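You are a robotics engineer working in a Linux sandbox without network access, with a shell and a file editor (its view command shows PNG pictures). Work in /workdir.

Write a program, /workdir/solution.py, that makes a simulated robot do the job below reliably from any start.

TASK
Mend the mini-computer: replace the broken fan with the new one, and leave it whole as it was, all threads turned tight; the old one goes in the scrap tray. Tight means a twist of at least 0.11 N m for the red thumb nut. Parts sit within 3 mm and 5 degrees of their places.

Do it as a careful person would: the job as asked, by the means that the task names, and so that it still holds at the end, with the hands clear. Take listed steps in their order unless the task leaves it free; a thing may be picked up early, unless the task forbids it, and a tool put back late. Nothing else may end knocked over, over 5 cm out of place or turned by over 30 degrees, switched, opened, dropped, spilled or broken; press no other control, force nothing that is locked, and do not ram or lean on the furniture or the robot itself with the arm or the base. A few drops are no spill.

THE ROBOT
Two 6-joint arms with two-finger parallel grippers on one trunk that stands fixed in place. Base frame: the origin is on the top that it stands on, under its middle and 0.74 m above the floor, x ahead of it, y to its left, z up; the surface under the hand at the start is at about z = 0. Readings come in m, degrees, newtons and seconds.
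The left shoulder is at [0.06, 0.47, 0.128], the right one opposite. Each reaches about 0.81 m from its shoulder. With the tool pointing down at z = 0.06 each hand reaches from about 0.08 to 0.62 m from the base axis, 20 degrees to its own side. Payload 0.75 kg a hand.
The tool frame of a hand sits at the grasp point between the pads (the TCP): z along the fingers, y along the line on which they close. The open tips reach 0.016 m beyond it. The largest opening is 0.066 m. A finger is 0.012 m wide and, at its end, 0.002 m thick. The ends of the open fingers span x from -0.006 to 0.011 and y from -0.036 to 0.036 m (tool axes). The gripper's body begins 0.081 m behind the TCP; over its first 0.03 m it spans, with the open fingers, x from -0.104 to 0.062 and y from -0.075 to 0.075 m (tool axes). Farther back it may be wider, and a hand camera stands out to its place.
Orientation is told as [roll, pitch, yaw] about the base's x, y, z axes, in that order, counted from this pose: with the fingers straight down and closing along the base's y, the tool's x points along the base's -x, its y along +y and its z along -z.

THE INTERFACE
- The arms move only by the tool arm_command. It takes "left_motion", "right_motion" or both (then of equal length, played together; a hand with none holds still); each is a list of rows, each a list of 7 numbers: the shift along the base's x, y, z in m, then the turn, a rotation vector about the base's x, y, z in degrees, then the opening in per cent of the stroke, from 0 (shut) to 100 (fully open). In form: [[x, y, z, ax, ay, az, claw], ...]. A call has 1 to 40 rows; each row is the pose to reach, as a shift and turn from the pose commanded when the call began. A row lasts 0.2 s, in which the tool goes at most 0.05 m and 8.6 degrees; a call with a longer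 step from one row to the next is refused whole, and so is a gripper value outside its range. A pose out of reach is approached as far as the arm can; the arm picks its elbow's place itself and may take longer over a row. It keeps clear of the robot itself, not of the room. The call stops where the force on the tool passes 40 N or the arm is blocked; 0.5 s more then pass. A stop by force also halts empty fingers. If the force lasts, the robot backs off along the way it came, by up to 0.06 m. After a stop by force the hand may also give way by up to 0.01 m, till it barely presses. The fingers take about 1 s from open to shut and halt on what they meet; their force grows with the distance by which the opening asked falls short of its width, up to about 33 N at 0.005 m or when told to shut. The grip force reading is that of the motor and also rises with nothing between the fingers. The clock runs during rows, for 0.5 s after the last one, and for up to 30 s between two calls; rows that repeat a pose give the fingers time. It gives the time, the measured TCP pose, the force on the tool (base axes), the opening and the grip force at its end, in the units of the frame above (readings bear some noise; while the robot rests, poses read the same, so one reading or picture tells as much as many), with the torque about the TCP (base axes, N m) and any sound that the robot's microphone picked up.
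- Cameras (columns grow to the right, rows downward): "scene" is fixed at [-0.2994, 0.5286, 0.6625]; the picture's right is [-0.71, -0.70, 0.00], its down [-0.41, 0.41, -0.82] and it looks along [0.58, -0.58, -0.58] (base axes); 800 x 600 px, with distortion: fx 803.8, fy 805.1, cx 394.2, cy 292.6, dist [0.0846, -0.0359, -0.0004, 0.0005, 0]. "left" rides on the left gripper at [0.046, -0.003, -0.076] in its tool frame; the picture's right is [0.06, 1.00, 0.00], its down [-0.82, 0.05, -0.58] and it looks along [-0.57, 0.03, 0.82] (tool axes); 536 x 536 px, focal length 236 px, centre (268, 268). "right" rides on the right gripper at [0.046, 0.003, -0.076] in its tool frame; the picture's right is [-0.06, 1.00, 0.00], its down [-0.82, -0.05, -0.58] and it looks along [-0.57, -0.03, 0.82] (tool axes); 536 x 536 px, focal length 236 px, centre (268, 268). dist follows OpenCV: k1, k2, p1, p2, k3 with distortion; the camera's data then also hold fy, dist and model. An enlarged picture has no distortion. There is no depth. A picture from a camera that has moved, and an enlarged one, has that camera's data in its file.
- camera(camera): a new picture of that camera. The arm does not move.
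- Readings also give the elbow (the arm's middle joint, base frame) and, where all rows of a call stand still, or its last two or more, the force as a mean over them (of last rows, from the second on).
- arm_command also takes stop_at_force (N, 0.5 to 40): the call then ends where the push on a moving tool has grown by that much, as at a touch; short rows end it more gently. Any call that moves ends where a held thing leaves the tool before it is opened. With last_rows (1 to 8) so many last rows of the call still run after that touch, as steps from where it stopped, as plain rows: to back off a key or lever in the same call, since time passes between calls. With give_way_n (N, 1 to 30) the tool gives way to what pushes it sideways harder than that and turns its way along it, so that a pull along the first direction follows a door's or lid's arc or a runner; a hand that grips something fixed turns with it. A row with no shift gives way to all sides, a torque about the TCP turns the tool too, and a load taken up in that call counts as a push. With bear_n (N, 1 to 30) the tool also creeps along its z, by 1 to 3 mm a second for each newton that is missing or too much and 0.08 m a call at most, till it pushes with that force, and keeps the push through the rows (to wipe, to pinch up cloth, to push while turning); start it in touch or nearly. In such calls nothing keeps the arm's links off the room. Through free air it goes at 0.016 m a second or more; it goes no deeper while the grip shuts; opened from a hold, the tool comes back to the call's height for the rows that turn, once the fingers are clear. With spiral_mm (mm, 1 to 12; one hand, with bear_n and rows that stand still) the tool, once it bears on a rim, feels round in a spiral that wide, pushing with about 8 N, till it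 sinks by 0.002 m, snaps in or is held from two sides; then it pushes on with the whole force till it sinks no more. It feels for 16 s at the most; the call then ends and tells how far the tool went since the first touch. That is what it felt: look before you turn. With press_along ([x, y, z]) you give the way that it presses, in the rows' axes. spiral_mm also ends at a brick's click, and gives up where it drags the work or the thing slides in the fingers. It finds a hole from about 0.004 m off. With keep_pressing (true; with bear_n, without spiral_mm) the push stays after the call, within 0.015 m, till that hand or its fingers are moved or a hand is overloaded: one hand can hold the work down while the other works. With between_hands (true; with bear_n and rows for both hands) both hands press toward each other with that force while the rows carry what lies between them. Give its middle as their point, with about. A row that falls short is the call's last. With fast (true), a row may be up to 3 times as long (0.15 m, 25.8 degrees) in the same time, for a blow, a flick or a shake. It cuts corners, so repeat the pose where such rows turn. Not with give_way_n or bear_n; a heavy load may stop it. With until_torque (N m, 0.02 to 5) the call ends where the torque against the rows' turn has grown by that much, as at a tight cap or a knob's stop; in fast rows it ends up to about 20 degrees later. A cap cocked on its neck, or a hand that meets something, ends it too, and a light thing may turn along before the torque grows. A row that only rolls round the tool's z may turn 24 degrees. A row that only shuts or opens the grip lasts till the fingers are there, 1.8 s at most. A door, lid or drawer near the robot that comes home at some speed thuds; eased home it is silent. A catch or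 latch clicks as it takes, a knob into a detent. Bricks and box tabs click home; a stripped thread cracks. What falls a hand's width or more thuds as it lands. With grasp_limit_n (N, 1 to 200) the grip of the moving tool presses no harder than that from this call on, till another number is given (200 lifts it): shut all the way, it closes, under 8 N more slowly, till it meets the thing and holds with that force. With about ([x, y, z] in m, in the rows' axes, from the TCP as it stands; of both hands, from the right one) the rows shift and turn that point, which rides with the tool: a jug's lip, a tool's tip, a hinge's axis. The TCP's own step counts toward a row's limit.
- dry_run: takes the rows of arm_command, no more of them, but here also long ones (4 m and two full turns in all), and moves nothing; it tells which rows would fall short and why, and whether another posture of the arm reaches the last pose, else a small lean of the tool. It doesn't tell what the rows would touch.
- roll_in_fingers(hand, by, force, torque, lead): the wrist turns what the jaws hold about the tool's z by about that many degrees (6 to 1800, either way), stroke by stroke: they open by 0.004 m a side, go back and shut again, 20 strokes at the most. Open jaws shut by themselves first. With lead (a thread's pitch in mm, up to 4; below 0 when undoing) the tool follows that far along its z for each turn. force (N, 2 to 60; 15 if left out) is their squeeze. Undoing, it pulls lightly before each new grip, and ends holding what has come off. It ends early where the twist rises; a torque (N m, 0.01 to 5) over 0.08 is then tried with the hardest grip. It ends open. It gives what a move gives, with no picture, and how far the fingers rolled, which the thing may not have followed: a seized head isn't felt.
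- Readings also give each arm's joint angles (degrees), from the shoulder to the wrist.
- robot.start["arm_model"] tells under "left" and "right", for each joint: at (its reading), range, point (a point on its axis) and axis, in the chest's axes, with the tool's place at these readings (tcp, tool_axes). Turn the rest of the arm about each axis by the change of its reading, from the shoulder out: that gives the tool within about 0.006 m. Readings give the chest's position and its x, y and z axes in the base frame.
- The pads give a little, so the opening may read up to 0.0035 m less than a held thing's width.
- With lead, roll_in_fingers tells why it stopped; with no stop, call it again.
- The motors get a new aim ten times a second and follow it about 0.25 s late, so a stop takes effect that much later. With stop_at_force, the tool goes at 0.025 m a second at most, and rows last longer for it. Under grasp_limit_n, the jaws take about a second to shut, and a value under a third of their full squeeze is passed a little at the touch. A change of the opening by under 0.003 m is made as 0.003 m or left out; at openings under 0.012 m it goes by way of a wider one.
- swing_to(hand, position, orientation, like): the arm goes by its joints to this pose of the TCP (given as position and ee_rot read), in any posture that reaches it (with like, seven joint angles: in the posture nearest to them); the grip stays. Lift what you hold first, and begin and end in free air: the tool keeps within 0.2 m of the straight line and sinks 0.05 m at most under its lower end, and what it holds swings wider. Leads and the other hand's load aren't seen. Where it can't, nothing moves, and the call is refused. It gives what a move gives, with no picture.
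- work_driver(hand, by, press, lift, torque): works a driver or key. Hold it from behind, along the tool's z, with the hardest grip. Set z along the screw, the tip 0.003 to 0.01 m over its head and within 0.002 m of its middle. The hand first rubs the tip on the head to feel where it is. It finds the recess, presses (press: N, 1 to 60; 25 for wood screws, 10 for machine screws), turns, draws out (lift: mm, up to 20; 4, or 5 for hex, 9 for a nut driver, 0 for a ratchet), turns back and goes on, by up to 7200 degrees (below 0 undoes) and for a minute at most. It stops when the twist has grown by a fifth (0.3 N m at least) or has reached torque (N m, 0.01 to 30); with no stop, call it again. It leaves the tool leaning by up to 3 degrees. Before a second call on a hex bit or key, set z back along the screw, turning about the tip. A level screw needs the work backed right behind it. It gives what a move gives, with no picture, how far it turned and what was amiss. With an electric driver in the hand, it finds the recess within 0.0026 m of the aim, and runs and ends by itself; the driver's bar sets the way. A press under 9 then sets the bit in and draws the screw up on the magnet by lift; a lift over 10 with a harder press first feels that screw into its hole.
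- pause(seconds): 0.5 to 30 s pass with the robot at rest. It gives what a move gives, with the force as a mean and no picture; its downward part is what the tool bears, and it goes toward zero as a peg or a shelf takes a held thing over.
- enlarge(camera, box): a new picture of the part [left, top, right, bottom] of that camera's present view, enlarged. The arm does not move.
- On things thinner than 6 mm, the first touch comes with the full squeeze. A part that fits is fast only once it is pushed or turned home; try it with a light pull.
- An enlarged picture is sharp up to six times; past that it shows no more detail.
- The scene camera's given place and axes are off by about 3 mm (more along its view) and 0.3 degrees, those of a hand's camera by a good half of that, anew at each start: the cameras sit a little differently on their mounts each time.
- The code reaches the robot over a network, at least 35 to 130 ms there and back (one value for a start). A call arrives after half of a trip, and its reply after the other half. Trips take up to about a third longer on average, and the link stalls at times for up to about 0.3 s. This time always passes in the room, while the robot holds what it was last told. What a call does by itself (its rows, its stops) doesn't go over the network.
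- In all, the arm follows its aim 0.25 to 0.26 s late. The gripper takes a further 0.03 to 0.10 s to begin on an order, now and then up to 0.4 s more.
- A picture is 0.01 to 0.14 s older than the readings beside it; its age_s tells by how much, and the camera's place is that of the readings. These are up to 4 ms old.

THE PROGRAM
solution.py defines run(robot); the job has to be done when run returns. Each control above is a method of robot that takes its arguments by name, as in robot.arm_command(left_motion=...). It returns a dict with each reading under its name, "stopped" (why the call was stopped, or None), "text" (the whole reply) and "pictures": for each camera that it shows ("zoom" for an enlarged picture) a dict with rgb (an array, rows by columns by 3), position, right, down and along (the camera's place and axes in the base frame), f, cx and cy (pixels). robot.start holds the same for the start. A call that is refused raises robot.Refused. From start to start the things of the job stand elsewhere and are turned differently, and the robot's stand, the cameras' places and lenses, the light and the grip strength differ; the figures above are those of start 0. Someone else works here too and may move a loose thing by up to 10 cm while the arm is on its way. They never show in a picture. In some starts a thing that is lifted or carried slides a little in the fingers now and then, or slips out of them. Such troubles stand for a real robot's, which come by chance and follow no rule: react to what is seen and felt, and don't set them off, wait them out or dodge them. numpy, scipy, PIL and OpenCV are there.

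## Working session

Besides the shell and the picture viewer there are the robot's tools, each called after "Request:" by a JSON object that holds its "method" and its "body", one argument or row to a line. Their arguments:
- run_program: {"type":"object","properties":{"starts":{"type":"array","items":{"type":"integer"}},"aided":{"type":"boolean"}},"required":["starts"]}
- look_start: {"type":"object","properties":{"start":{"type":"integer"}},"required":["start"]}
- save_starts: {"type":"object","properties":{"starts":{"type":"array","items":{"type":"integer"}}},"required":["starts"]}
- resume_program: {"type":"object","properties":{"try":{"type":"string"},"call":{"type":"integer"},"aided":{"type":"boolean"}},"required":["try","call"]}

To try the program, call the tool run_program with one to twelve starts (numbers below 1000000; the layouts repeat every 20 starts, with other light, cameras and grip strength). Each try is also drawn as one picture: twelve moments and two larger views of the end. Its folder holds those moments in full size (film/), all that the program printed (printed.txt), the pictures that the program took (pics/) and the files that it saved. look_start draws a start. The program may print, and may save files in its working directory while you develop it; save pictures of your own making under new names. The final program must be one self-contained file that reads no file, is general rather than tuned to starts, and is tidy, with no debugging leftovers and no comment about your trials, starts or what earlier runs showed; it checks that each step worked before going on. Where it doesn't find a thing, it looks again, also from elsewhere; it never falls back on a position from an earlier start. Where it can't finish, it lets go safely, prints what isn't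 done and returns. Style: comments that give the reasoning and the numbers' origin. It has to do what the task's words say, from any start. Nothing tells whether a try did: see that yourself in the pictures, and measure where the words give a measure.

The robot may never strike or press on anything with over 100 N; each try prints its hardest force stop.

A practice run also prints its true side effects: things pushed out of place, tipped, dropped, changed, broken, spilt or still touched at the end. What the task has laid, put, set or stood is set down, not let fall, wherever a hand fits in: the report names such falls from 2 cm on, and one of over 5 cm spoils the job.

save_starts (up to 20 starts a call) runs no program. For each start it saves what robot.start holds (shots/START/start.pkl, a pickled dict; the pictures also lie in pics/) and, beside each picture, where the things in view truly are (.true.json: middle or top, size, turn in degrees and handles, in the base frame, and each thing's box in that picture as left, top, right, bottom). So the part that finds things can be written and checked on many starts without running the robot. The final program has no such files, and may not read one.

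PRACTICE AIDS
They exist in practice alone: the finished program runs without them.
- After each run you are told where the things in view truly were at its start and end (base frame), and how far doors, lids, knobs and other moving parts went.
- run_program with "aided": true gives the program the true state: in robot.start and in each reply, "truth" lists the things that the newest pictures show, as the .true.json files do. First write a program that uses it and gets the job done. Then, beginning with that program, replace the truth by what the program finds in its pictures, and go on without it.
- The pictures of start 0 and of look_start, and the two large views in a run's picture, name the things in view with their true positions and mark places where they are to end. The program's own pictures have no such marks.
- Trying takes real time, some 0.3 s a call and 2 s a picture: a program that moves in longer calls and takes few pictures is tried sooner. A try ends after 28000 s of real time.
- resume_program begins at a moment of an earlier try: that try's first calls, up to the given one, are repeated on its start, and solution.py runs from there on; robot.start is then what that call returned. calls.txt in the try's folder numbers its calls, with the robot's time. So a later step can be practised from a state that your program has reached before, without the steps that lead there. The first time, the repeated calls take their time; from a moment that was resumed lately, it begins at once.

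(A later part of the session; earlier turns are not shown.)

```bash
cd /workdir; cat src/55_look.py; cat src/70_job.py
```

```text
# ---------------------------------------------------------------- finding the things

def bare_cells(view):
    """The cells that show as bare bench: the largest patch of the picture without any edge, and
    other large ones of its colour. What is seen at under 23 degrees is left out."""
    light = np.log(cv2.GaussianBlur(view.smooth, (0, 0), 1.2))
    steep = np.hypot(*(cv2.Sobel(light.mean(-1), -1, *d) / 8 for d in ((1, 0), (0, 1))))
    even = cv2.erode(np.uint8((steep < 0.016) & (view.hidden == 0)), np.ones((3, 3)))
    k, seen = view.index(view.project(CELLS))
    seen &= norm(CELLS - view.pose[:3, 3], axis=-1) < 2.6 * view.pose[2, 3]
    patch = cv2.connectedComponents(even, connectivity=4)[1].ravel()[k] * seen
    size = np.r_[0, np.bincount(patch.ravel())[1:]]
    colour = light.reshape(-1, 3)[k]
    off = colour - np.median(colour[patch == size.argmax()], axis=0)
    as_light = abs(np.bincount(patch.ravel(), off.mean(-1).ravel())) < 0.2 * size
    return (as_light & (size > 200))[patch] & (np.ptp(off, axis=-1) < 0.12)


def box_round(view, point, radius):
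    """The square of a picture that shows all within radius of a point."""
    half = min(radius / view.pixel_size(point), view.size[0] / 2)
    middle = np.clip(view.project(point), half, view.size - half)
    return [int(v) for v in (*(middle - half), *(middle + half))]


class Sight(Bench):
    """Finds the things, and keeps their poses up to date."""

    def landmark(self, thing):
        """The thing whose fit tells best where this one is."""
        if self.case in (thing, thing.on):
            return self.lid if self.lid.on else self.case
        return thing

    def without_twin(self, view, thing):
        """The view with what could be taken for a thing hidden: the other nut, or the lid for the case."""
        for nut in self.nuts:
            if thing in self.nuts and nut is not thing and not nut.lost:
                view.hide(apply(nut.pose, nut.shape.body * [1.3, 1.3, 1]))
        if thing is self.case and not self.lid.lost and self.lid.pose[2, 3] == 0:
            view.hide(apply(self.lid.pose, self.lid.shape.body * [1.1, 1.1, 1]))
        return view

    def chart(self, *views):
        """Add these views to the map, and give the cells that they show bare. Gaps under 35 mm
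        wide are the shadows and rims of known things."""
        bare = np.any([bare_cells(view) for view in views], axis=0)
        self.ever_bare |= bare
        unknown = np.uint8(~self.ever_bare & (self.ground(CELLS, 0.03) == 0))
        self.strange = depth_in(cv2.morphologyEx(unknown, cv2.MORPH_OPEN, np.ones((7, 7))) > 0)
        return bare

    def without_clutter(self, view, thing):
        """The view with all hidden that is far from bare bench, for the leaflet has pictures of the parts."""
        view = copy.copy(view)
        view.blurred = {}
        view.hidden = view.hidden | (at_cells(self.strange, view.bench_points()) > thing.shape.radius + 0.015)
        return self.without_twin(view, thing)

    def survey(self):
        """With both hands out of the way, map the bare bench and find what is lost."""
        for arm in self.arms:
            self.go_home(arm)
        scene = View(self.link.call("camera", camera="scene")["pictures"]["scene"])
        for arm in self.arms:
            arm.hide_in(scene)
        bare = self.chart(scene, *(arm.view() for arm in self.arms))
        self.bare = cv2.morphologyEx(np.uint8(bare), cv2.MORPH_CLOSE, np.ones((3, 3))) > 0
        for thing in self.things:
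            if thing.lost:
                thing.searches += 1
                if not (isinstance(thing, Part) and thing.was_seen and self.hunt(thing)):
                    self.find(thing, scene)
                self.chart(scene)

    def find(self, thing, scene):
        """Search all the work area for a thing that lies level: in the scene picture, then from
        the hands at several places. The scene picture, which may mislead, is left out every other time."""
        mark = self.landmark(thing)
        shape = {self.new_fan: FAR_NEW_FAN_SHAPE, self.old_fan: FAR_OLD_FAN_SHAPE, self.duct: DUCT_SHAPE,
                 **dict.fromkeys(self.nuts, FALLEN_NUT_SHAPES[0])}.get(mark, mark.shape)
        if mark is self.lid and all(nut.on for nut in self.nuts):
            shape = SHUT_SHAPE
        height = mark.pose[2, 3] if mark.on else 0
        # Once the case is known, its two diagonals mustn't be mixed up.
        turn = 12 if self.case in (mark, mark.on) and not all(nut.on for nut in self.nuts) else 90
        places = [None] * (thing.searches % 2) + [(0.25, 0.2), (0.38, 0.25), (0.2, 0.05), (0.36, 0.05),
                                                  (0.2, -0.1), (0.36, -0.12), (0.25, 0.38)]
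        for place in places:
            guess = flat(*(place or (0.28, 0.06)), height, yaw_of(mark.pose))
            view, doubt = scene, [0.12, 0.12, 3 * MM, 0.4, 0.4, turn]
            if place:
                arm = self.nearest_arm(guess)
                self.clear_for(arm)
                arm.set_fingers(STROKE)
                self.travel(arm, flat(*place, CRUISE, 0) @ FINGERS_DOWN)
                view, doubt = arm.view(), arm.doubt(guess, 0.06, turn)
                self.chart(view)
            fit = locate(self.without_clutter(view, thing), shape, guess, doubt)
            if fit.match > 0.9 * shape.sure and fit.shown > 0.6:
                mark.seen_at(levelled(fit.pose, height))
                return
        raise Missing(thing, "is nowhere to be seen")

    def hunt(self, part):
        """Search for a part in any pose round where it fell or was last seen: from above, then
        from all sides. Gives whether it was found."""
        arm, (x, y) = self.nearest_arm(part.pose), part.pose[:2, 3]
        arm = self.arms[0] if self.arms[0].reaches(part.pose) else arm
        point, radius = np.array([x, y, 0.03]), 0.1 if part.searches % 3 else 0.16
        self.clear_for(arm)
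        arm.set_fingers(STROKE)
        # The camera looks under the gripper's body, so from the side that body is toward the part.
        above, aside = ([flat(x, y, 0.16, yaw + 50 * part.searches) @ FINGERS_DOWN @ pose((off, 0, 0))
                         for yaw in (0, 180, 90, 270)] for off in (0, 0.12))
        poses = [[arm.within(T, REACH - 0.035) for T in group] for group in (above, aside)]
        above, aside = ([T for T in group if self.awkwardness(arm, T, part) < 4] for group in poses)
        # From above, a nut looks the same on either end.
        above = above if part.shape.period or not aside else []
        # The views are kept in the case's frame, since the arm's sideways error differs between them.
        views, guesses, scores = [], [(part.shapes[1], part.seat)], [0]
        for T in above[:1] + aside + above[1:2]:
            self.travel(arm, T)
            view = arm.view()
            self.level(arm, view)
            self.chart(view)
            view = self.without_clutter(arm.view(box_round(view, point, radius + part.shape.radius / 2)), part)
            view.pose = inv(self.case.pose) @ view.pose
            views.append(view)
            for shape in part.shapes[1:]:
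                fit = locate_askew(view, shape, apply(inv(self.case.pose), point), radius)
                if fit.match > shape.least and -0.015 < apply(fit.pose, shape.body)[:, 2].min() < 0.065:
                    guesses.append((shape, fit.pose))
            scores, found = max((support(views, *guess) for guess in guesses), key=lambda pair: pair[0].sum())
            if len(views) > 1 and scores[1] > 1.1:
                break
        if np.mean(scores[:2]) < 0.9:
            return False
        self.note(part, max((self.case.pose @ found @ spun(yaw) for yaw in range(0, 360, part.shape.period or 360)),
                            key=lambda T: np.sum((T * part.pose)[:3, :3])))
        return True

    def nearest_seat(self, part, T):
        """The place on its thread that is nearest to a part at T, in the case's frame."""
        return raised(part.seat, np.clip(T[2, 3] - part.seat[2, 3], -part.thread, 0))

    def misfit(self, part, T):
        """How far a part at T is from its seat, in shares of the 3 mm and 5 degrees allowed."""
        miss = gap(self.case.pose @ self.nearest_seat(part, T), T)
        yaw = wrap(miss[5], part.shape.period) if part.shape.period else 0
        return max(norm(miss[:2]) / (3 * MM), abs(miss[2]) / (3 * MM), tilt_of(T) / 5, abs(yaw) / 5)

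    def note(self, part, T):
        """Take a part to lie at T: in its seat, scrapped, flat on the bench, or askew."""
        in_tray = inv(self.tray.pose) @ T
        if self.misfit(part, T) < 1:
            part.lay(self.nearest_seat(part, T), self.case)
        elif part is self.old_fan and (abs(apply(in_tray, part.shape.body)) < TRAY_SPACE).all():
            part.lay(in_tray, self.tray)
        elif tilt_of(T) < 7 and abs(T[2, 3]) < 8 * MM and not self.ground(T[:3, 3], 0, part):
            part.lay(levelled(T, 0))
        else:
            part.lay(T, askew=True)

    def level(self, arm, view):
        """Correct the arm's error by the case or the tray, if one of them is well in view."""
        for large in (self.landmark(self.case), self.tray):
            fit = locate(view, large.shape, large.pose, arm.doubt(large.pose, 8 * MM, 3))
            if fit.match > large.shape.least and fit.shown > 0.55:
                before = self.case.pose
                large.seen_at(arm.level_by(view, fit, large.pose[2, 3]))
                # What lies askew was measured from the case, and is seen off by as much.
                for thing in self.things:
                    if thing.askew:
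                        thing.local = self.case.pose @ inv(before) @ thing.local
                break

    def give_up_on(self, arm, thing):
        """A thing doesn't show in its place. Either it has left the case, or the case has moved."""
        if thing.on is self.case and thing is not self.landmark(self.case):
            before = self.case.pose
            self.look(arm, self.case, 4 * MM)
            if apart(before, self.case.pose) < 8 * MM:
                thing.lay(thing.pose, askew=True)
                thing.fast = False
        raise Missing(thing.on or thing)

    def look(self, arm, thing, shift=2 * MM, mark=None):
        """Correct a thing's pose, and the arm's error, by a picture from where the hand is."""
        mark = mark or self.landmark(thing)
        shape = mark.shape
        # A small thing's own fit is too poor in tilt, so a large one nearby has to give it.
        small = shape.radius < 0.05
        if mark.askew or small and mark not in self.nuts and arm.doubt(mark.pose, 0, 0)[3] > 1:
            self.level(arm, arm.view())
        view = self.without_twin(arm.view(CLOSE_UP if mark in self.nuts else None), mark)
        if mark.askew:
            # A nut has only a few ways to rest, so its slant is known better than a picture tells it.
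            slant = 1000 * shift if shape.period else 1.5
            fit = locate(view, shape, mark.pose, np.array([shift] * 3 + [slant, slant, 1000 * shift]))
            if fit.match < shape.sure:
                # Its pose came from several pictures, so another one has to fit this one clearly better.
                other = max((locate_askew(view, fallen, mark.pose[:3, 3], 0.03) for fallen in mark.shapes[1:]),
                            key=Fit.worth)
                fit = other if other.worth() > 1.25 * fit.worth() and other.match > shape.sure else fit
        else:
            steady = np.where(small, [1, 1, 1, 0.1, 0.1, 1], 1)
            fit = locate(view, shape, mark.pose, arm.doubt(mark.pose, shift, 2 + 300 * shift) * steady)
            if fit.match < shape.sure:
                # Someone may have moved it by up to 0.1 m.
                far = locate(view, shape, mark.pose, [0.04, 0.04, 4 * MM, 2.5, 2.5, 12] * steady)
                if far.shown > 0.3 and far.match > (shape.sure if far.shown > 0.55 else 0.93):
                    fit = far
        # Little shows of the case past the lid or from over a stud, and a fallen thing is partly in shade.
        poor = 0.75 if mark.askew or arm.load in (self.lid, *self.nuts) else 1
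        if fit.match < shape.least * poor or fit.shown < 0.1:
            self.give_up_on(arm, mark)
        if mark.askew:
            mark.lay(fit.pose, askew=True)
        else:
            mark.seen_at(arm.level_by(view, fit, mark.pose[2, 3], tilt=not small))
        return view

    def overlook(self, arm, T):
        """Take a hand, turned as in T, to where its camera sees the whole case, and look."""
        T = pose(self.case.pose[:3, 3] + 0.15 * UP - T[:3, 3]) @ T @ pose((-0.01, 0, 0))
        self.travel(arm, arm.within(T, REACH - 0.025))
        view = self.look(arm, self.case, 8 * MM)
        self.chart(view)
        return view

    def check_seat(self, part, view):
        """Make sure by this view that a part lies in its seat."""
        fit = locate(view, part.shape, part.pose, np.array([2 * MM, 2 * MM, 2 * MM, 2, 2, 3]))
        if fit.match < part.shape.least or self.misfit(part, fit.pose) > 1:
            part.lay(fit.pose, askew=True)
            part.fast = False
            raise Missing(part, "doesn't lie in its place")


# ---------------------------------------------------------------- the job

# One stroke of the wrist on a nut, in degrees.
STROKE_TURN = 160
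# The task asks for 0.11 N m; the roll joint's friction makes the reading unsure by 0.04 N m.
TIGHT = 0.15


class Repair(Handling):
    def __init__(self, robot):
        super().__init__(robot)
        self.case_was_at = None

    def look_around(self):
        self.survey()
        # The arm with more bare bench round it takes the case apart, as it has room for the parts.
        self.arms.sort(key=lambda arm: -self.bare[cells_from(arm) < 0.5].sum())
        self.case_was_at = self.case.pose

    def bring_case_within_reach(self):
        """Slide the closed case a little, if the arms can't work on it where it stands."""
        if self.arms[0].reaches(self.case.pose, 0.005) and all(self.arm_for(
                self.case.pose @ nut.seat) for nut in self.nuts):
            return
        self.survey()
        here, yaw = self.case.pose[:3, 3], yaw_of(self.case.pose)
        spare, way = self.spare_room(self.case, yaw), norm(CELLS - here, axis=-1)
        # The strokes on the nuts shift the case by up to 15 mm, which has to leave it within reach.
        beyond = np.max([np.min([cells_from(arm, apply(spun(yaw), nut.seat[:3, 3] * [1, 1, 0]))
                                 for arm in self.arms], 0) for nut in self.nuts], 0) - (REACH - 0.02)
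        cost = way + 10 * np.maximum(beyond, 0) + np.min([
            0.1 * i + 10 * np.maximum(cells_from(arm) - (REACH - 0.025), 0) for i, arm in enumerate(self.arms)], 0)
        for share in (1, 0.7, 0.4):
            cost[at_cells(spare, here + share * (CELLS - here)) <= min(at_cells(spare, here), 0) - CELL] = np.inf
        if way.ravel()[cost.argmin()] > 0.01:
            self.slide_case(flat(*CELLS.reshape(-1, 3)[cost.argmin()], yaw))

    def over_nut(self, nut, yaw):
        return pose(nut.pose[:3, 3]) @ nut.grasp(yaw)

    def stroke_yaw(self, arm, nut):
        """The tool's yaw in the middle of the least awkward stroke."""
        def cost(yaw):
            q = arm.solve(self.over_nut(nut, yaw))
            if q is None or abs(q[5]) > ROLL - 10 - STROKE_TURN / 2:
                return np.inf
            return sum(self.awkwardness(arm, self.over_nut(nut, yaw + STROKE_TURN * share), nut)
                       for share in (-0.5, -0.25, 0, 0.25, 0.5))

        return min(range(0, 360, 20), key=cost)

    def height_of(self, nut):
        """A nut's height over the lid, as reckoned from the turns so far."""
        return nut.local[2, 3] - nut.seat[2, 3] + THREAD

    def centre_on(self, arm, nut, yaw):
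        """Put the roll axis on the nut's, or each stroke would drag the case about.
        Gives the nut's height over the lid as seen."""
        fit = locate(arm.view(CLOSE_UP), NUT_SHAPE, nut.pose, [2 * MM, 2 * MM, 2 * MM, 0.1, 0.1, 0.1])
        if fit.match < NUT_SHAPE.least:
            self.give_up_on(arm, nut)
        self.shift_case(fit.pose[:3, 3] - nut.pose[:3, 3])
        arm.settle(self.over_nut(nut, yaw), 1.2 * MM, 0, 1.8 * MM)
        return fit.pose[2, 3] - nut.seat[2, 3] + THREAD

    def turn_nut(self, arm, nut, angle, **options):
        """Grip a nut and turn it. Gives how far the hand turned, and whether the twist stopped it."""
        self.shut_on(arm, nut)
        before, gripped_at = arm.joints[5], arm.tool[2, 3]
        reply = arm.roll(angle, **options)
        turned = np.sign(angle) * abs(arm.joints[5] - before)
        nut.local = raised(nut.seat, np.clip(self.height_of(nut) + PITCH * turned / 360, 0, THREAD) - THREAD)
        if arm.tool[2, 3] > gripped_at + 2 * MM and self.height_of(nut) > THREAD - 1.5 * MM:
            # The stud stands only 3 mm into a loose nut, so it would fall off if it were let go now.
            self.lift(arm, nut)
            raise Mishap("a loose nut rose with the hand")
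        return turned, "torque" in (reply["stopped"] or "")

    def turn_back(self, arm, nut, turned):
        arm.set_fingers(nut.width + 12 * MM)
        arm.roll(-turned)

    def arm_for_nut(self, nut):
        arm = self.arm_for(self.case.pose @ nut.seat)
        if not arm:
            raise Mishap("a nut is out of reach")
        return arm

    def come_over_nut(self, arm, nut, side):
        """Bring a hand over a nut on its stud, at one end of its stroke. Gives the tool's yaw."""
        yaw = self.stroke_yaw(arm, nut) + side * STROKE_TURN / 2
        self.approach(arm, nut, lambda: inv(nut.pose) @ self.over_nut(nut, yaw))
        arm.settle(raised(self.over_nut(nut, yaw), 0.014), 2 * MM, height=3 * MM)
        arm.go(self.over_nut(nut, yaw), step=0.01)
        return yaw

    def unscrew(self, nut):
        self.survey()
        arm = self.arm_for_nut(nut)
        spot = self.spot(nut, arm, arm)
        if spot is None:
            raise Mishap("there is no room for a nut")
        yaw = self.come_over_nut(arm, nut, -1)
        leads = []
        # Once the nut is at the top of its thread, half a turn more makes sure that it is off.
        for _ in range(30):
            # Its height as seen may be 1.5 mm off throughout, so only the change tells that it follows.
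            leads.append(self.centre_on(arm, nut, yaw) - self.height_of(nut))
            behind = np.mean(leads[:3]) - np.mean(leads[-3:])
            at_top = self.height_of(nut) > THREAD - 1e-6
            if at_top and behind > 1.5 * MM:
                nut.local, at_top, leads = raised(nut.seat, -behind), False, leads[:3]
            self.turn_nut(arm, nut, STROKE_TURN)
            if at_top:
                self.lift(arm, nut)
                self.set_down(arm, self.lying_at(nut, spot))
                return
            self.turn_back(arm, nut, STROKE_TURN)
        raise Mishap("a nut doesn't come off")

    def remove(self, part):
        """Take a part off the case and lay it on the bench."""
        if part.on and self.lid.on:
            self.bring_case_within_reach()
        if part.on and part in self.nuts:
            self.unscrew(part)
        else:
            self.put_aside(part)

    def scrap(self, fan):
        def goals():
            return self.turned(fan, raised(self.tray.pose, TRAY_FLOOR))

        arm = self.make_ready(fan, goals()[0], False)
        self.take(arm, fan, goals(), bool(fan.on))
        goal = self.easiest(arm, fan, inv(arm.grip), goals())[1]
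        self.travel(arm, raised(goal, 0.05) @ inv(arm.grip))
        self.look(arm, self.tray, 8 * MM)
        self.set_down(arm, goals())
        if apart(fan.pose, self.tray.pose) > 0.025:
            raise Missing(fan, "doesn't lie in the tray")
        fan.lay(inv(self.tray.pose) @ fan.pose, self.tray)

    def fetch(self, part):
        """Get a part into a hand that reaches its seat, once that is seen to be ready for it."""
        arm = self.make_ready(part, self.case.pose @ part.seat, True)
        goals = self.turned(part, self.case.pose @ part.seat)
        grasp = self.best_grasp(arm, part, goals, True)[1]
        self.clear_for(arm)
        arm.set_fingers(STROKE)
        view = self.overlook(arm, self.easiest(arm, part, grasp, goals)[1] @ grasp)
        under = {self.duct: self.new_fan, self.lid: self.duct}.get(part)
        if under:
            self.check_seat(under, arm.view(box_round(view, under.pose[:3, 3], 0.05)))
        self.take(arm, part, self.turned(part, self.case.pose @ part.seat), True)
        return arm

    def fit(self, part):
        """Put a part in its place in the case, and see that it lies there."""
        if part.on:
            self.put_aside(part)
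        arm = self.fetch(part)
        self.link.heard = ""
        T = self.enter(arm)
        if part is self.new_fan:
            # A push fit goes home under 30 N at the most, and is heard to snap.
            for depth in range(6, 31, 3):
                if "snap" in self.link.heard or arm.value("ft_force")[2] > 30:
                    break
                arm.go(raised(T, -depth * MM), free=False)
            part.fast = "snap" in self.link.heard
        part.lay(part.seat, self.case)
        self.let_go(arm)
        self.check_seat(part, arm.view() if part is self.lid else self.look(arm, self.case))
        if part is self.new_fan and not part.fast:
            raise Mishap("the new fan didn't snap in")

    def screw_on(self, nut):
        self.bring_case_within_reach()
        if not nut.on:
            arm = self.fetch(nut)
            self.enter(arm)
            nut.lay(nut.seat, self.case)
            self.let_go(arm)
        arm = self.arm_for_nut(nut)
        yaw, stops, leads = self.come_over_nut(arm, nut, 1), 0, []
        for stroke in range(30):
            height = self.centre_on(arm, nut, yaw)
            leads.append(height - self.height_of(nut))
            if stroke > 8 and self.height_of(nut) + np.mean(leads[-3:]) - np.mean(leads[:3]) > THREAD - 1.5 * MM:
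                nut.local = nut.seat
                arm.go(raised(arm.tool, 0.03))
                self.unscrew(nut)
                raise Mishap("a nut didn't catch its thread")
            # A stop comes 0.25 s late and the twist grows by 0.005 N m a degree, so the last turn is slow.
            low = min(height, self.height_of(nut)) < 0.8 * PITCH
            angle, pace = (STROKE_TURN / 2, 4) if low else (STROKE_TURN, 23)
            turned, tight = self.turn_nut(arm, nut, -angle, pace=pace, until_torque=TIGHT)
            # It counts as tight when it is down on the lid and has stood the twist in two grips running.
            stops = stops + 1 if tight and height < 1.5 * MM else 0
            if stops == 2:
                nut.fast = True
                self.let_go(arm)
                return
            self.turn_back(arm, nut, turned)
        raise Mishap("a nut doesn't get tight")

    def open_steps(self):
        """The steps that are left to do, as far as is known, by name."""
        if self.case_was_at is None:
            return [("the whole repair", self.look_around)]
        steps, named = [], dict(zip(self.nuts, ("first nut", "second nut")))
        for part in (*self.nuts, self.lid, self.duct):
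            if not self.new_fan.fast and (part.on or part.askew and self.old_fan.on is self.case):
                steps.append((f"taking off the {named.get(part, part.name)}", partial(self.remove, part)))
        if self.old_fan.on is not self.tray:
            steps.append(("scrapping the broken fan", partial(self.scrap, self.old_fan)))
        for part in (self.new_fan, self.duct, self.lid):
            if not (self.new_fan.fast and part.on):
                steps.append((f"fitting the {part.name}", partial(self.fit, part)))
        for nut in self.nuts:
            if not nut.fast:
                steps.append((f"tightening the {named[nut]}", partial(self.screw_on, nut)))
        # The task lets a thing end up to 50 mm and 30 degrees from where it was; half is allowed here.
        strayed = gap(self.case_was_at, self.case.pose)
        if norm(strayed[:2]) > 0.025 or abs(strayed[5]) > 15:
            steps.append(("sliding the case back", partial(self.slide_case, self.case_was_at)))
        return steps

    def empty_hand(self, arm):
        """Set down what a hand carries, or let go of what it grips."""
        if arm.load:
            spot = self.spot(arm.load, arm, arm)
            if spot is None:
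                raise Mishap(f"there is no room for the {arm.load.name}")
            self.set_down(arm, self.lying_at(arm.load, spot))
        elif arm.tool[2, 3] < 0.12:
            self.let_go(arm)

    def recover(self):
        for arm in self.arms:
            self.empty_hand(arm)
        self.survey()

    def withdraw(self, arm):
        """Leave with an empty hand. A load that finds no place is lowered where it is till it rests."""
        with suppress(Mishap, self.link.robot.Refused):
            if arm.load:
                self.empty_hand(arm)
        with suppress(Mishap, self.link.robot.Refused):
            if arm.load:
                height = (arm.tool @ arm.grip)[2, 3]
                arm.lower(raised(arm.tool, -height), height, 5 * MM)
        with suppress(Mishap, self.link.robot.Refused):
            if arm.opening == 0:
                self.let_go(arm)
        with suppress(Mishap, self.link.robot.Refused):
            self.go_home(arm)


def run(robot):
    repair, mishaps, shaken = Repair(robot), 0, False
    for _ in range(80):
        steps = repair.open_steps()
        if not steps or mishaps > 14:
            break
        name, step = ("clearing up", repair.recover) if shaken else steps[0]
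        try:
            step()
            shaken = False
        except (Mishap, robot.Refused) as mishap:
            print(f"While {name}: {mishap}.")
            mishaps, shaken = mishaps + 1, True
    for arm in repair.arms:
        repair.withdraw(arm)
    left = [name for name, _ in repair.open_steps()]
    print("Not done: " + ", ".join(left) + "." if left else "The fan is replaced.")
```

```bash
cd /workdir; cat w/studs.py; echo ------; cat w/studs2.py; echo -----; cat dev/util.py; echo ----; cat dev/hook.py; echo; cat dev/build.py; cat w/mis.py
```

```text
import sys;sys.path.insert(0,'/workdir/dev')
from fits import *
D=[]
for r in sorted(glob.glob('/workdir/runs/02[5789]*')+glob.glob('/workdir/runs/03*')):
    r=r.split('/')[-1]
    try: L=load(r)
    except Exception: continue
    for i,e in enumerate(L):
        if e['kind']=='fit' and e['shape']=='STUD_SHAPE':
            v,n=getview(r,L,e)
            # did it go in?
            nxt=[x for x in L[i+1:] if x['kind']=='call' and 'height_over_seat' in x['where']]
            ok=None
            if nxt:
                j=L.index(nxt[0]) if False else [k for k in range(i,len(L)) if L[k] is nxt[0]][0]
                after=[x for x in L[j+1:] if x['kind']=='call'][0];ok='enter' not in after['where']
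            D.append(dict(run=r,i=i,n=n,data=v.data,cam=e['cam'],hidden=v.hidden,guess=e['guess'],pose=e['pose'],match=e['match'],shown=e['shown'],ok=ok))
pickle.dump(D,open('/workdir/w/studs.pkl','wb'));print(len(D),sum(d['ok'] is True for d in D),sum(d['ok'] is False for d in D))
------
import sys;sys.path.insert(0,'/workdir/dev')
from fits import *
D=pickle.load(open('/workdir/w/studs.pkl','rb'))
def crop(d,T,E,sz=150,txt=''):
    v=View(d['data'],d['cam']);c=v.project(apply(d['guess'],[0,0,.004]));h=.009/v.pixel_size(d['guess'][:3,3]);k=sz/2/h
    M=np.array([[k,0,sz/2-k*c[0]],[0,k,sz/2-k*c[1]]]);im=cv2.warpAffine(d['data']['rgb'][:,:,::-1].copy(),M,(sz,sz),flags=cv2.INTER_CUBIC);im=(255*(im/255)**.8).astype(np.uint8)
    for a in v.crossing(E,T)[1]:
        p=M@[*a,1];cv2.circle(im,(int(p[0]*16),int(p[1]*16)),10,(0,255,0),-1,cv2.LINE_AA,4)
    cv2.putText(im,txt,(2,10),0,.35,(0,255,255));return im
if __name__=='__main__':
    lo,hi=int(sys.argv[1]),int(sys.argv[2])
    sheet(G,[crop(d,d['pose'],G['STUD_SHAPE'].edges,txt='%d %s m%.2f s%.2f'%(i,{True:'ok',False:'NO',None:'?'}[d['ok']],d['match'],d['shown'])) for i,d in enumerate(D) if lo<=i<hi],10)
-----
import glob,pickle,json,sys
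def load_src(g,upto='99'):
    for f in sorted(glob.glob('/workdir/src/*.py')):
        if f.split('/')[-1][:2]<=upto: exec(compile(open(f).read(),f,'exec'),g)
    exec(open('/workdir/dev/alias.py').read(),g)
    g['np'].set_printoptions(precision=2,suppress=True,linewidth=200)
def draw(g,view,items,scale=1):
    cv2,np=g['cv2'],g['np']
    im=view.data['rgb'][:,:,::-1].copy();im=(255*(im/255)**0.8).astype(np.uint8)
    im[view.hidden>0]=(im[view.hidden>0]*0.7+[60,0,0]).astype(np.uint8)
    im=cv2.resize(im,None,fx=scale,fy=scale,interpolation=cv2.INTER_CUBIC)
    for (E,T),col in zip(items,[(0,255,0),(255,0,255),(0,255,255),(255,255,0)]*5):
        for a in view.crossing(E,T)[1]:
            if abs(a).max()<3000: cv2.circle(im,(int((a[0]+.5)*scale*16-8),int((a[1]+.5)*scale*16-8)),12,col,-1,cv2.LINE_AA,4)
    return im
def sheet(g,ims,cols,sz=None,path='/workdir/w/o.png'):
    cv2,np=g['cv2'],g['np']
    if sz: ims=[cv2.resize(i,(sz,int(sz*i.shape[0]/i.shape[1])),interpolation=cv2.INTER_AREA) for i in ims]
    H=max(i.shape[0] for i in ims);W=max(i.shape[1] for i in ims)
    ims=[np.pad(i,((0,H-i.shape[0]),(0,W-i.shape[1]),(0,0))) for i in ims]
    while len(ims)%cols: ims.append(ims[0]*0)
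    cv2.imwrite(path,np.vstack([np.hstack(ims[i:i+cols]) for i in range(0,len(ims),cols)]))
def plots(grid,cols,w=260,h=230,path='/workdir/w/o.png',line=False):
    """grid: list of (title,[(x,y),...])"""
    import cv2,numpy as np
    ims=[];C=[(0,0,220),(0,160,0),(220,0,0),(0,160,220),(200,0,200),(160,160,0),(0,0,0),(120,120,120),(0,90,140)]
    for t,S in grid:
        im=np.full((h,w,3),255,np.uint8);S=[(np.array(x,float),np.array(y,float)) for x,y in S]
        X=np.concatenate([x for x,y in S]);Y=np.concatenate([y for x,y in S]);x0,x1,y0,y1=X.min(),X.max()+1e-9,Y.min(),Y.max()+1e-9
        f=lambda x,y:(int(8+(x-x0)/(x1-x0)*(w-16)),int(h-16-(y-y0)/(y1-y0)*(h-34)))
        cv2.line(im,f(x0,0),f(x1,0),(200,200,200));cv2.line(im,f(0,y0),f(0,y1),(200,200,200))
        for i,(x,y) in enumerate(S):
            for k,(a,b) in enumerate(zip(x,y)):
                cv2.circle(im,f(a,b),2,C[i%9],-1)
                if line and k: cv2.line(im,f(x[k-1],y[k-1]),f(a,b),C[i%9])
        cv2.putText(im,f'{t} y {y0:.2f}..{y1:.2f}',(3,12),0,.42,(0,0,0));cv2.putText(im,f'x {x0:.2f}..{x1:.2f}',(3,h-3),0,.42,(0,0,0));cv2.rectangle(im,(0,0),(w,h),(0,0,0));ims.append(im)
    while len(ims)%cols: ims.append(ims[0]*0)
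    cv2.imwrite(path,np.vstack([np.hstack(ims[i:i+cols]) for i in range(0,len(ims),cols)]))
def readpose(g,r,h):
    T=g['pose'](r[h+'_position']);T[:3,:3]=g['Rotation'].from_euler('xyz',r[h+'_ee_rot'],degrees=True).as_matrix();return T@g['FINGERS_DOWN']
def rectify(g,v,T,z,half,res,c=(0,0)):
    cv2,np=g['cv2'],g['np'];a=np.arange(-half,half+1e-6,res);X,Y=np.meshgrid(a+c[0],-a+c[1])
    uv=v.project(g['apply'](T,np.stack([X,Y,0*X+z],-1)*1e-3)).astype(np.float32)
    return cv2.remap(v.data['rgb'][:,:,::-1].copy(),uv,None,cv2.INTER_CUBIC)
----
# ---- development hook (not part of the program)
import pickle,time,sys,traceback
np.set_printoptions(precision=2,suppress=True,linewidth=200)
NEW_FAN_SHAPE,FALLEN_NEW_FAN_SHAPE,EDGE_NEW_FAN_SHAPE=NEW_FAN_SHAPES
OLD_FAN_SHAPE,FALLEN_OLD_FAN_SHAPE,EDGE_OLD_FAN_SHAPE=OLD_FAN_SHAPES
STANDING_NUT_SHAPE,FLIPPED_NUT_SHAPE,LYING_NUT_SHAPE=FALLEN_NUT_SHAPES
LOG=[];_call=Link.call;_locate=locate;_run=run;_T0=time.time();_state=dict(n=0)
def _where():
    f=sys._getframe(2);n=[]
    while f and f.f_code.co_name!='run':
        if f.f_code.co_name not in('<lambda>','send','drive','go','call','<listcomp>','_w'): n.append(f.f_code.co_name)
        f=f.f_back
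    return '/'.join(n[::-1])
def _c(self,control,**k):
    _state['link']=self;_state['n']+=1
    try: r=_call(self,control,**k)
    except Exception as e:
        LOG.append(dict(kind='refused',control=control,args=k,where=_where(),why=str(e)));raise
    e=dict(kind='call',n=_state['n'],control=control,args=k,where=_where(),real=time.time()-_T0,r={a:b for a,b in r.items() if a not in('pictures','text','truth')},truth=r.get('truth'),
        text=[l for l in r.get('text','').split('\n') if not l.startswith(('left','right','chest','time','truth'))])
    if 'job' in _state: e['arms']={a.side:dict(command=a.command.copy(),lag=a.lag.copy(),error=a.error.value.copy(),grip=a.grip.copy(),load=a.load and a.load.name) for a in _state['job'].arms}
    for p in r.get('pictures',{}).values():
        p['id']=len(LOG);e['pic']={a:b for a,b in p.items() if a!='rgb'}
    LOG.append(e);return r
Link.call=_c
def locate(view,shape,guess,doubt):
    t=time.time();f=_locate(view,shape,guess,doubt)
    if 'support' in _where(): return f
    LOG.append(dict(kind='fit',where=_where(),pic=view.data.get('id'),cam=view.pose.copy(),hidden=cv2.imencode('.png',view.hidden)[1],shape=[k for k,v in globals().items() if v is shape][0],guess=guess.copy(),doubt=np.array(doubt),pose=f.pose.copy(),match=f.match,shown=f.shown,spread=f.spread,t=time.time()-t))
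    return f
_la=locate_askew
def locate_askew(view,shape,point,radius):
    t=time.time();n=len(LOG);f=_la(view,shape,point,radius);del LOG[n:]
    C=_state['job'].case.pose if _where().endswith('hunt') else np.eye(4);point=apply(C,point)
    LOG.append(dict(kind='fit',askew=(point,radius),where=_where()+'/ASKEW',pic=view.data.get('id'),cam=C@view.pose,hidden=cv2.imencode('.png',view.hidden)[1],shape=[k for k,v in globals().items() if v is shape][0],guess=pose(point),doubt=None,pose=C@f.pose,match=f.match,shown=f.shown,spread=f.spread,t=time.time()-t))
    return f
_su=support
def support(views,shape,T):
    r=_su(views,shape,T);LOG.append(dict(kind='note',where=_where(),text='support %s tilt %.0f %s'%([k for k,v in globals().items() if v is shape][0],tilt_of(r[1]),r[0])));return r
_ch=Handling.choose
def _c2(self,part,goals_of,square):
    t=time.time();r=_ch(self,part,goals_of,square);LOG.append(dict(kind='note',where=_where(),text='choose %s sq%d -> %.2f %s (%.1f s)'%(part.name,square,r[0],r[1] and r[1].side,time.time()-t)));return r
Handling.choose=_c2
_drive=Mover.drive
def _w(self,q,*a,**k):
    q0,lag=self.joints,self.lag.copy();r=_drive(self,q,*a,**k)
    LOG.append(dict(kind='drive',side=self.side,where=_where(),q0=q0,q=q,q1=self.joints,lag=lag,T0=self.chain.forward(q0),T=self.chain.forward(q),T1=self.read,free=k.get('free',True)));return r
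Mover.drive=_w
_init=Repair.__init__
def _i(self,robot): _init(self,robot);_state['job']=self;LOG.append(dict(kind='init',mount={a.side:a.mount for a in self.arms},start={k:v for k,v in robot.start.items() if k!='pictures'}))
Repair.__init__=_i
_mi=Mishap.__init__
def _m(self,*a): _mi(self,*a);LOG.append(dict(kind='mishap',why=str(a),where=_where()))
Mishap.__init__=_m
_sv=Sight.survey
def _s(self): _sv(self);LOG.append(dict(kind='map',bare=np.packbits(self.bare),strange=np.packbits(self.strange>0),poses={t.name+str(i):t.pose.copy() for i,t in enumerate(self.things)}))
Sight.survey=_s
def run(robot):
    try: _run(robot)
    finally:
        pickle.dump(LOG,open('log.pkl','wb'));print('real %.0f s, fits %.0f s'%(time.time()-_T0,sum(e['t'] for e in LOG if e['kind']=='fit')))

"""build.py [extra files...]: concatenates src into solution.py, then the extras"""
import glob,sys
s=''.join(open(f).read() for f in sorted(glob.glob('/workdir/src/*.py')))
for f in sys.argv[1:]: s+='\n'+open(f).read()
open('/workdir/solution.py','w').write(s);compile(s,'solution.py','exec');print(len(s.split('\n')),'lines')
import sys;sys.path.insert(0,'/workdir/dev')
from log import *
NAMES=('mini-computer','air duct','computer lid','new fan','broken fan','red thumb nut')
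def tr(e,names=NAMES): return [(t['name'][-7:],np.round(np.array(t['centre'])*1e3).astype(int).tolist(),t['yaw'],t['tilt']) for t in e['truth'] or [] if t['name'] in names and 'centre' in t]
for run in [d.split('/')[-1] for r in sys.argv[1:] for d in sorted(glob.glob(f'/workdir/runs/{r}*'))]:
    L=load(run);n=0;k=0
    for i,e in enumerate(L):
        if e['kind']=='call': n=e['n']
        if e['kind'] in('mishap','refused'):
            k+=1
            if k>7: break
            print(run,n,'#%d'%i,e['where'][-60:],e['why'][:70])
            if 'slipped' in e['why'] or 'left the tool' in e['why']:
                C=[c for c in L if c['kind']=='call'];print('      before',[x for x in tr(C[n-2])]);print('      after',[x for x in tr(C[n+3]) if x not in tr(C[n-2])])
            else:
                for j in range(i-3,i):
                    f=L[j]
                    if f['kind']=='fit': print('      fit#%d'%j,f['shape'][:-6],P(f['pose']),'d',np.round(gap(f['guess'],f['pose'])*[1e3,1e3,1e3,1,1,1],1).tolist(),'m%.2f s%.2f'%(f['match'],f['shown']))
```

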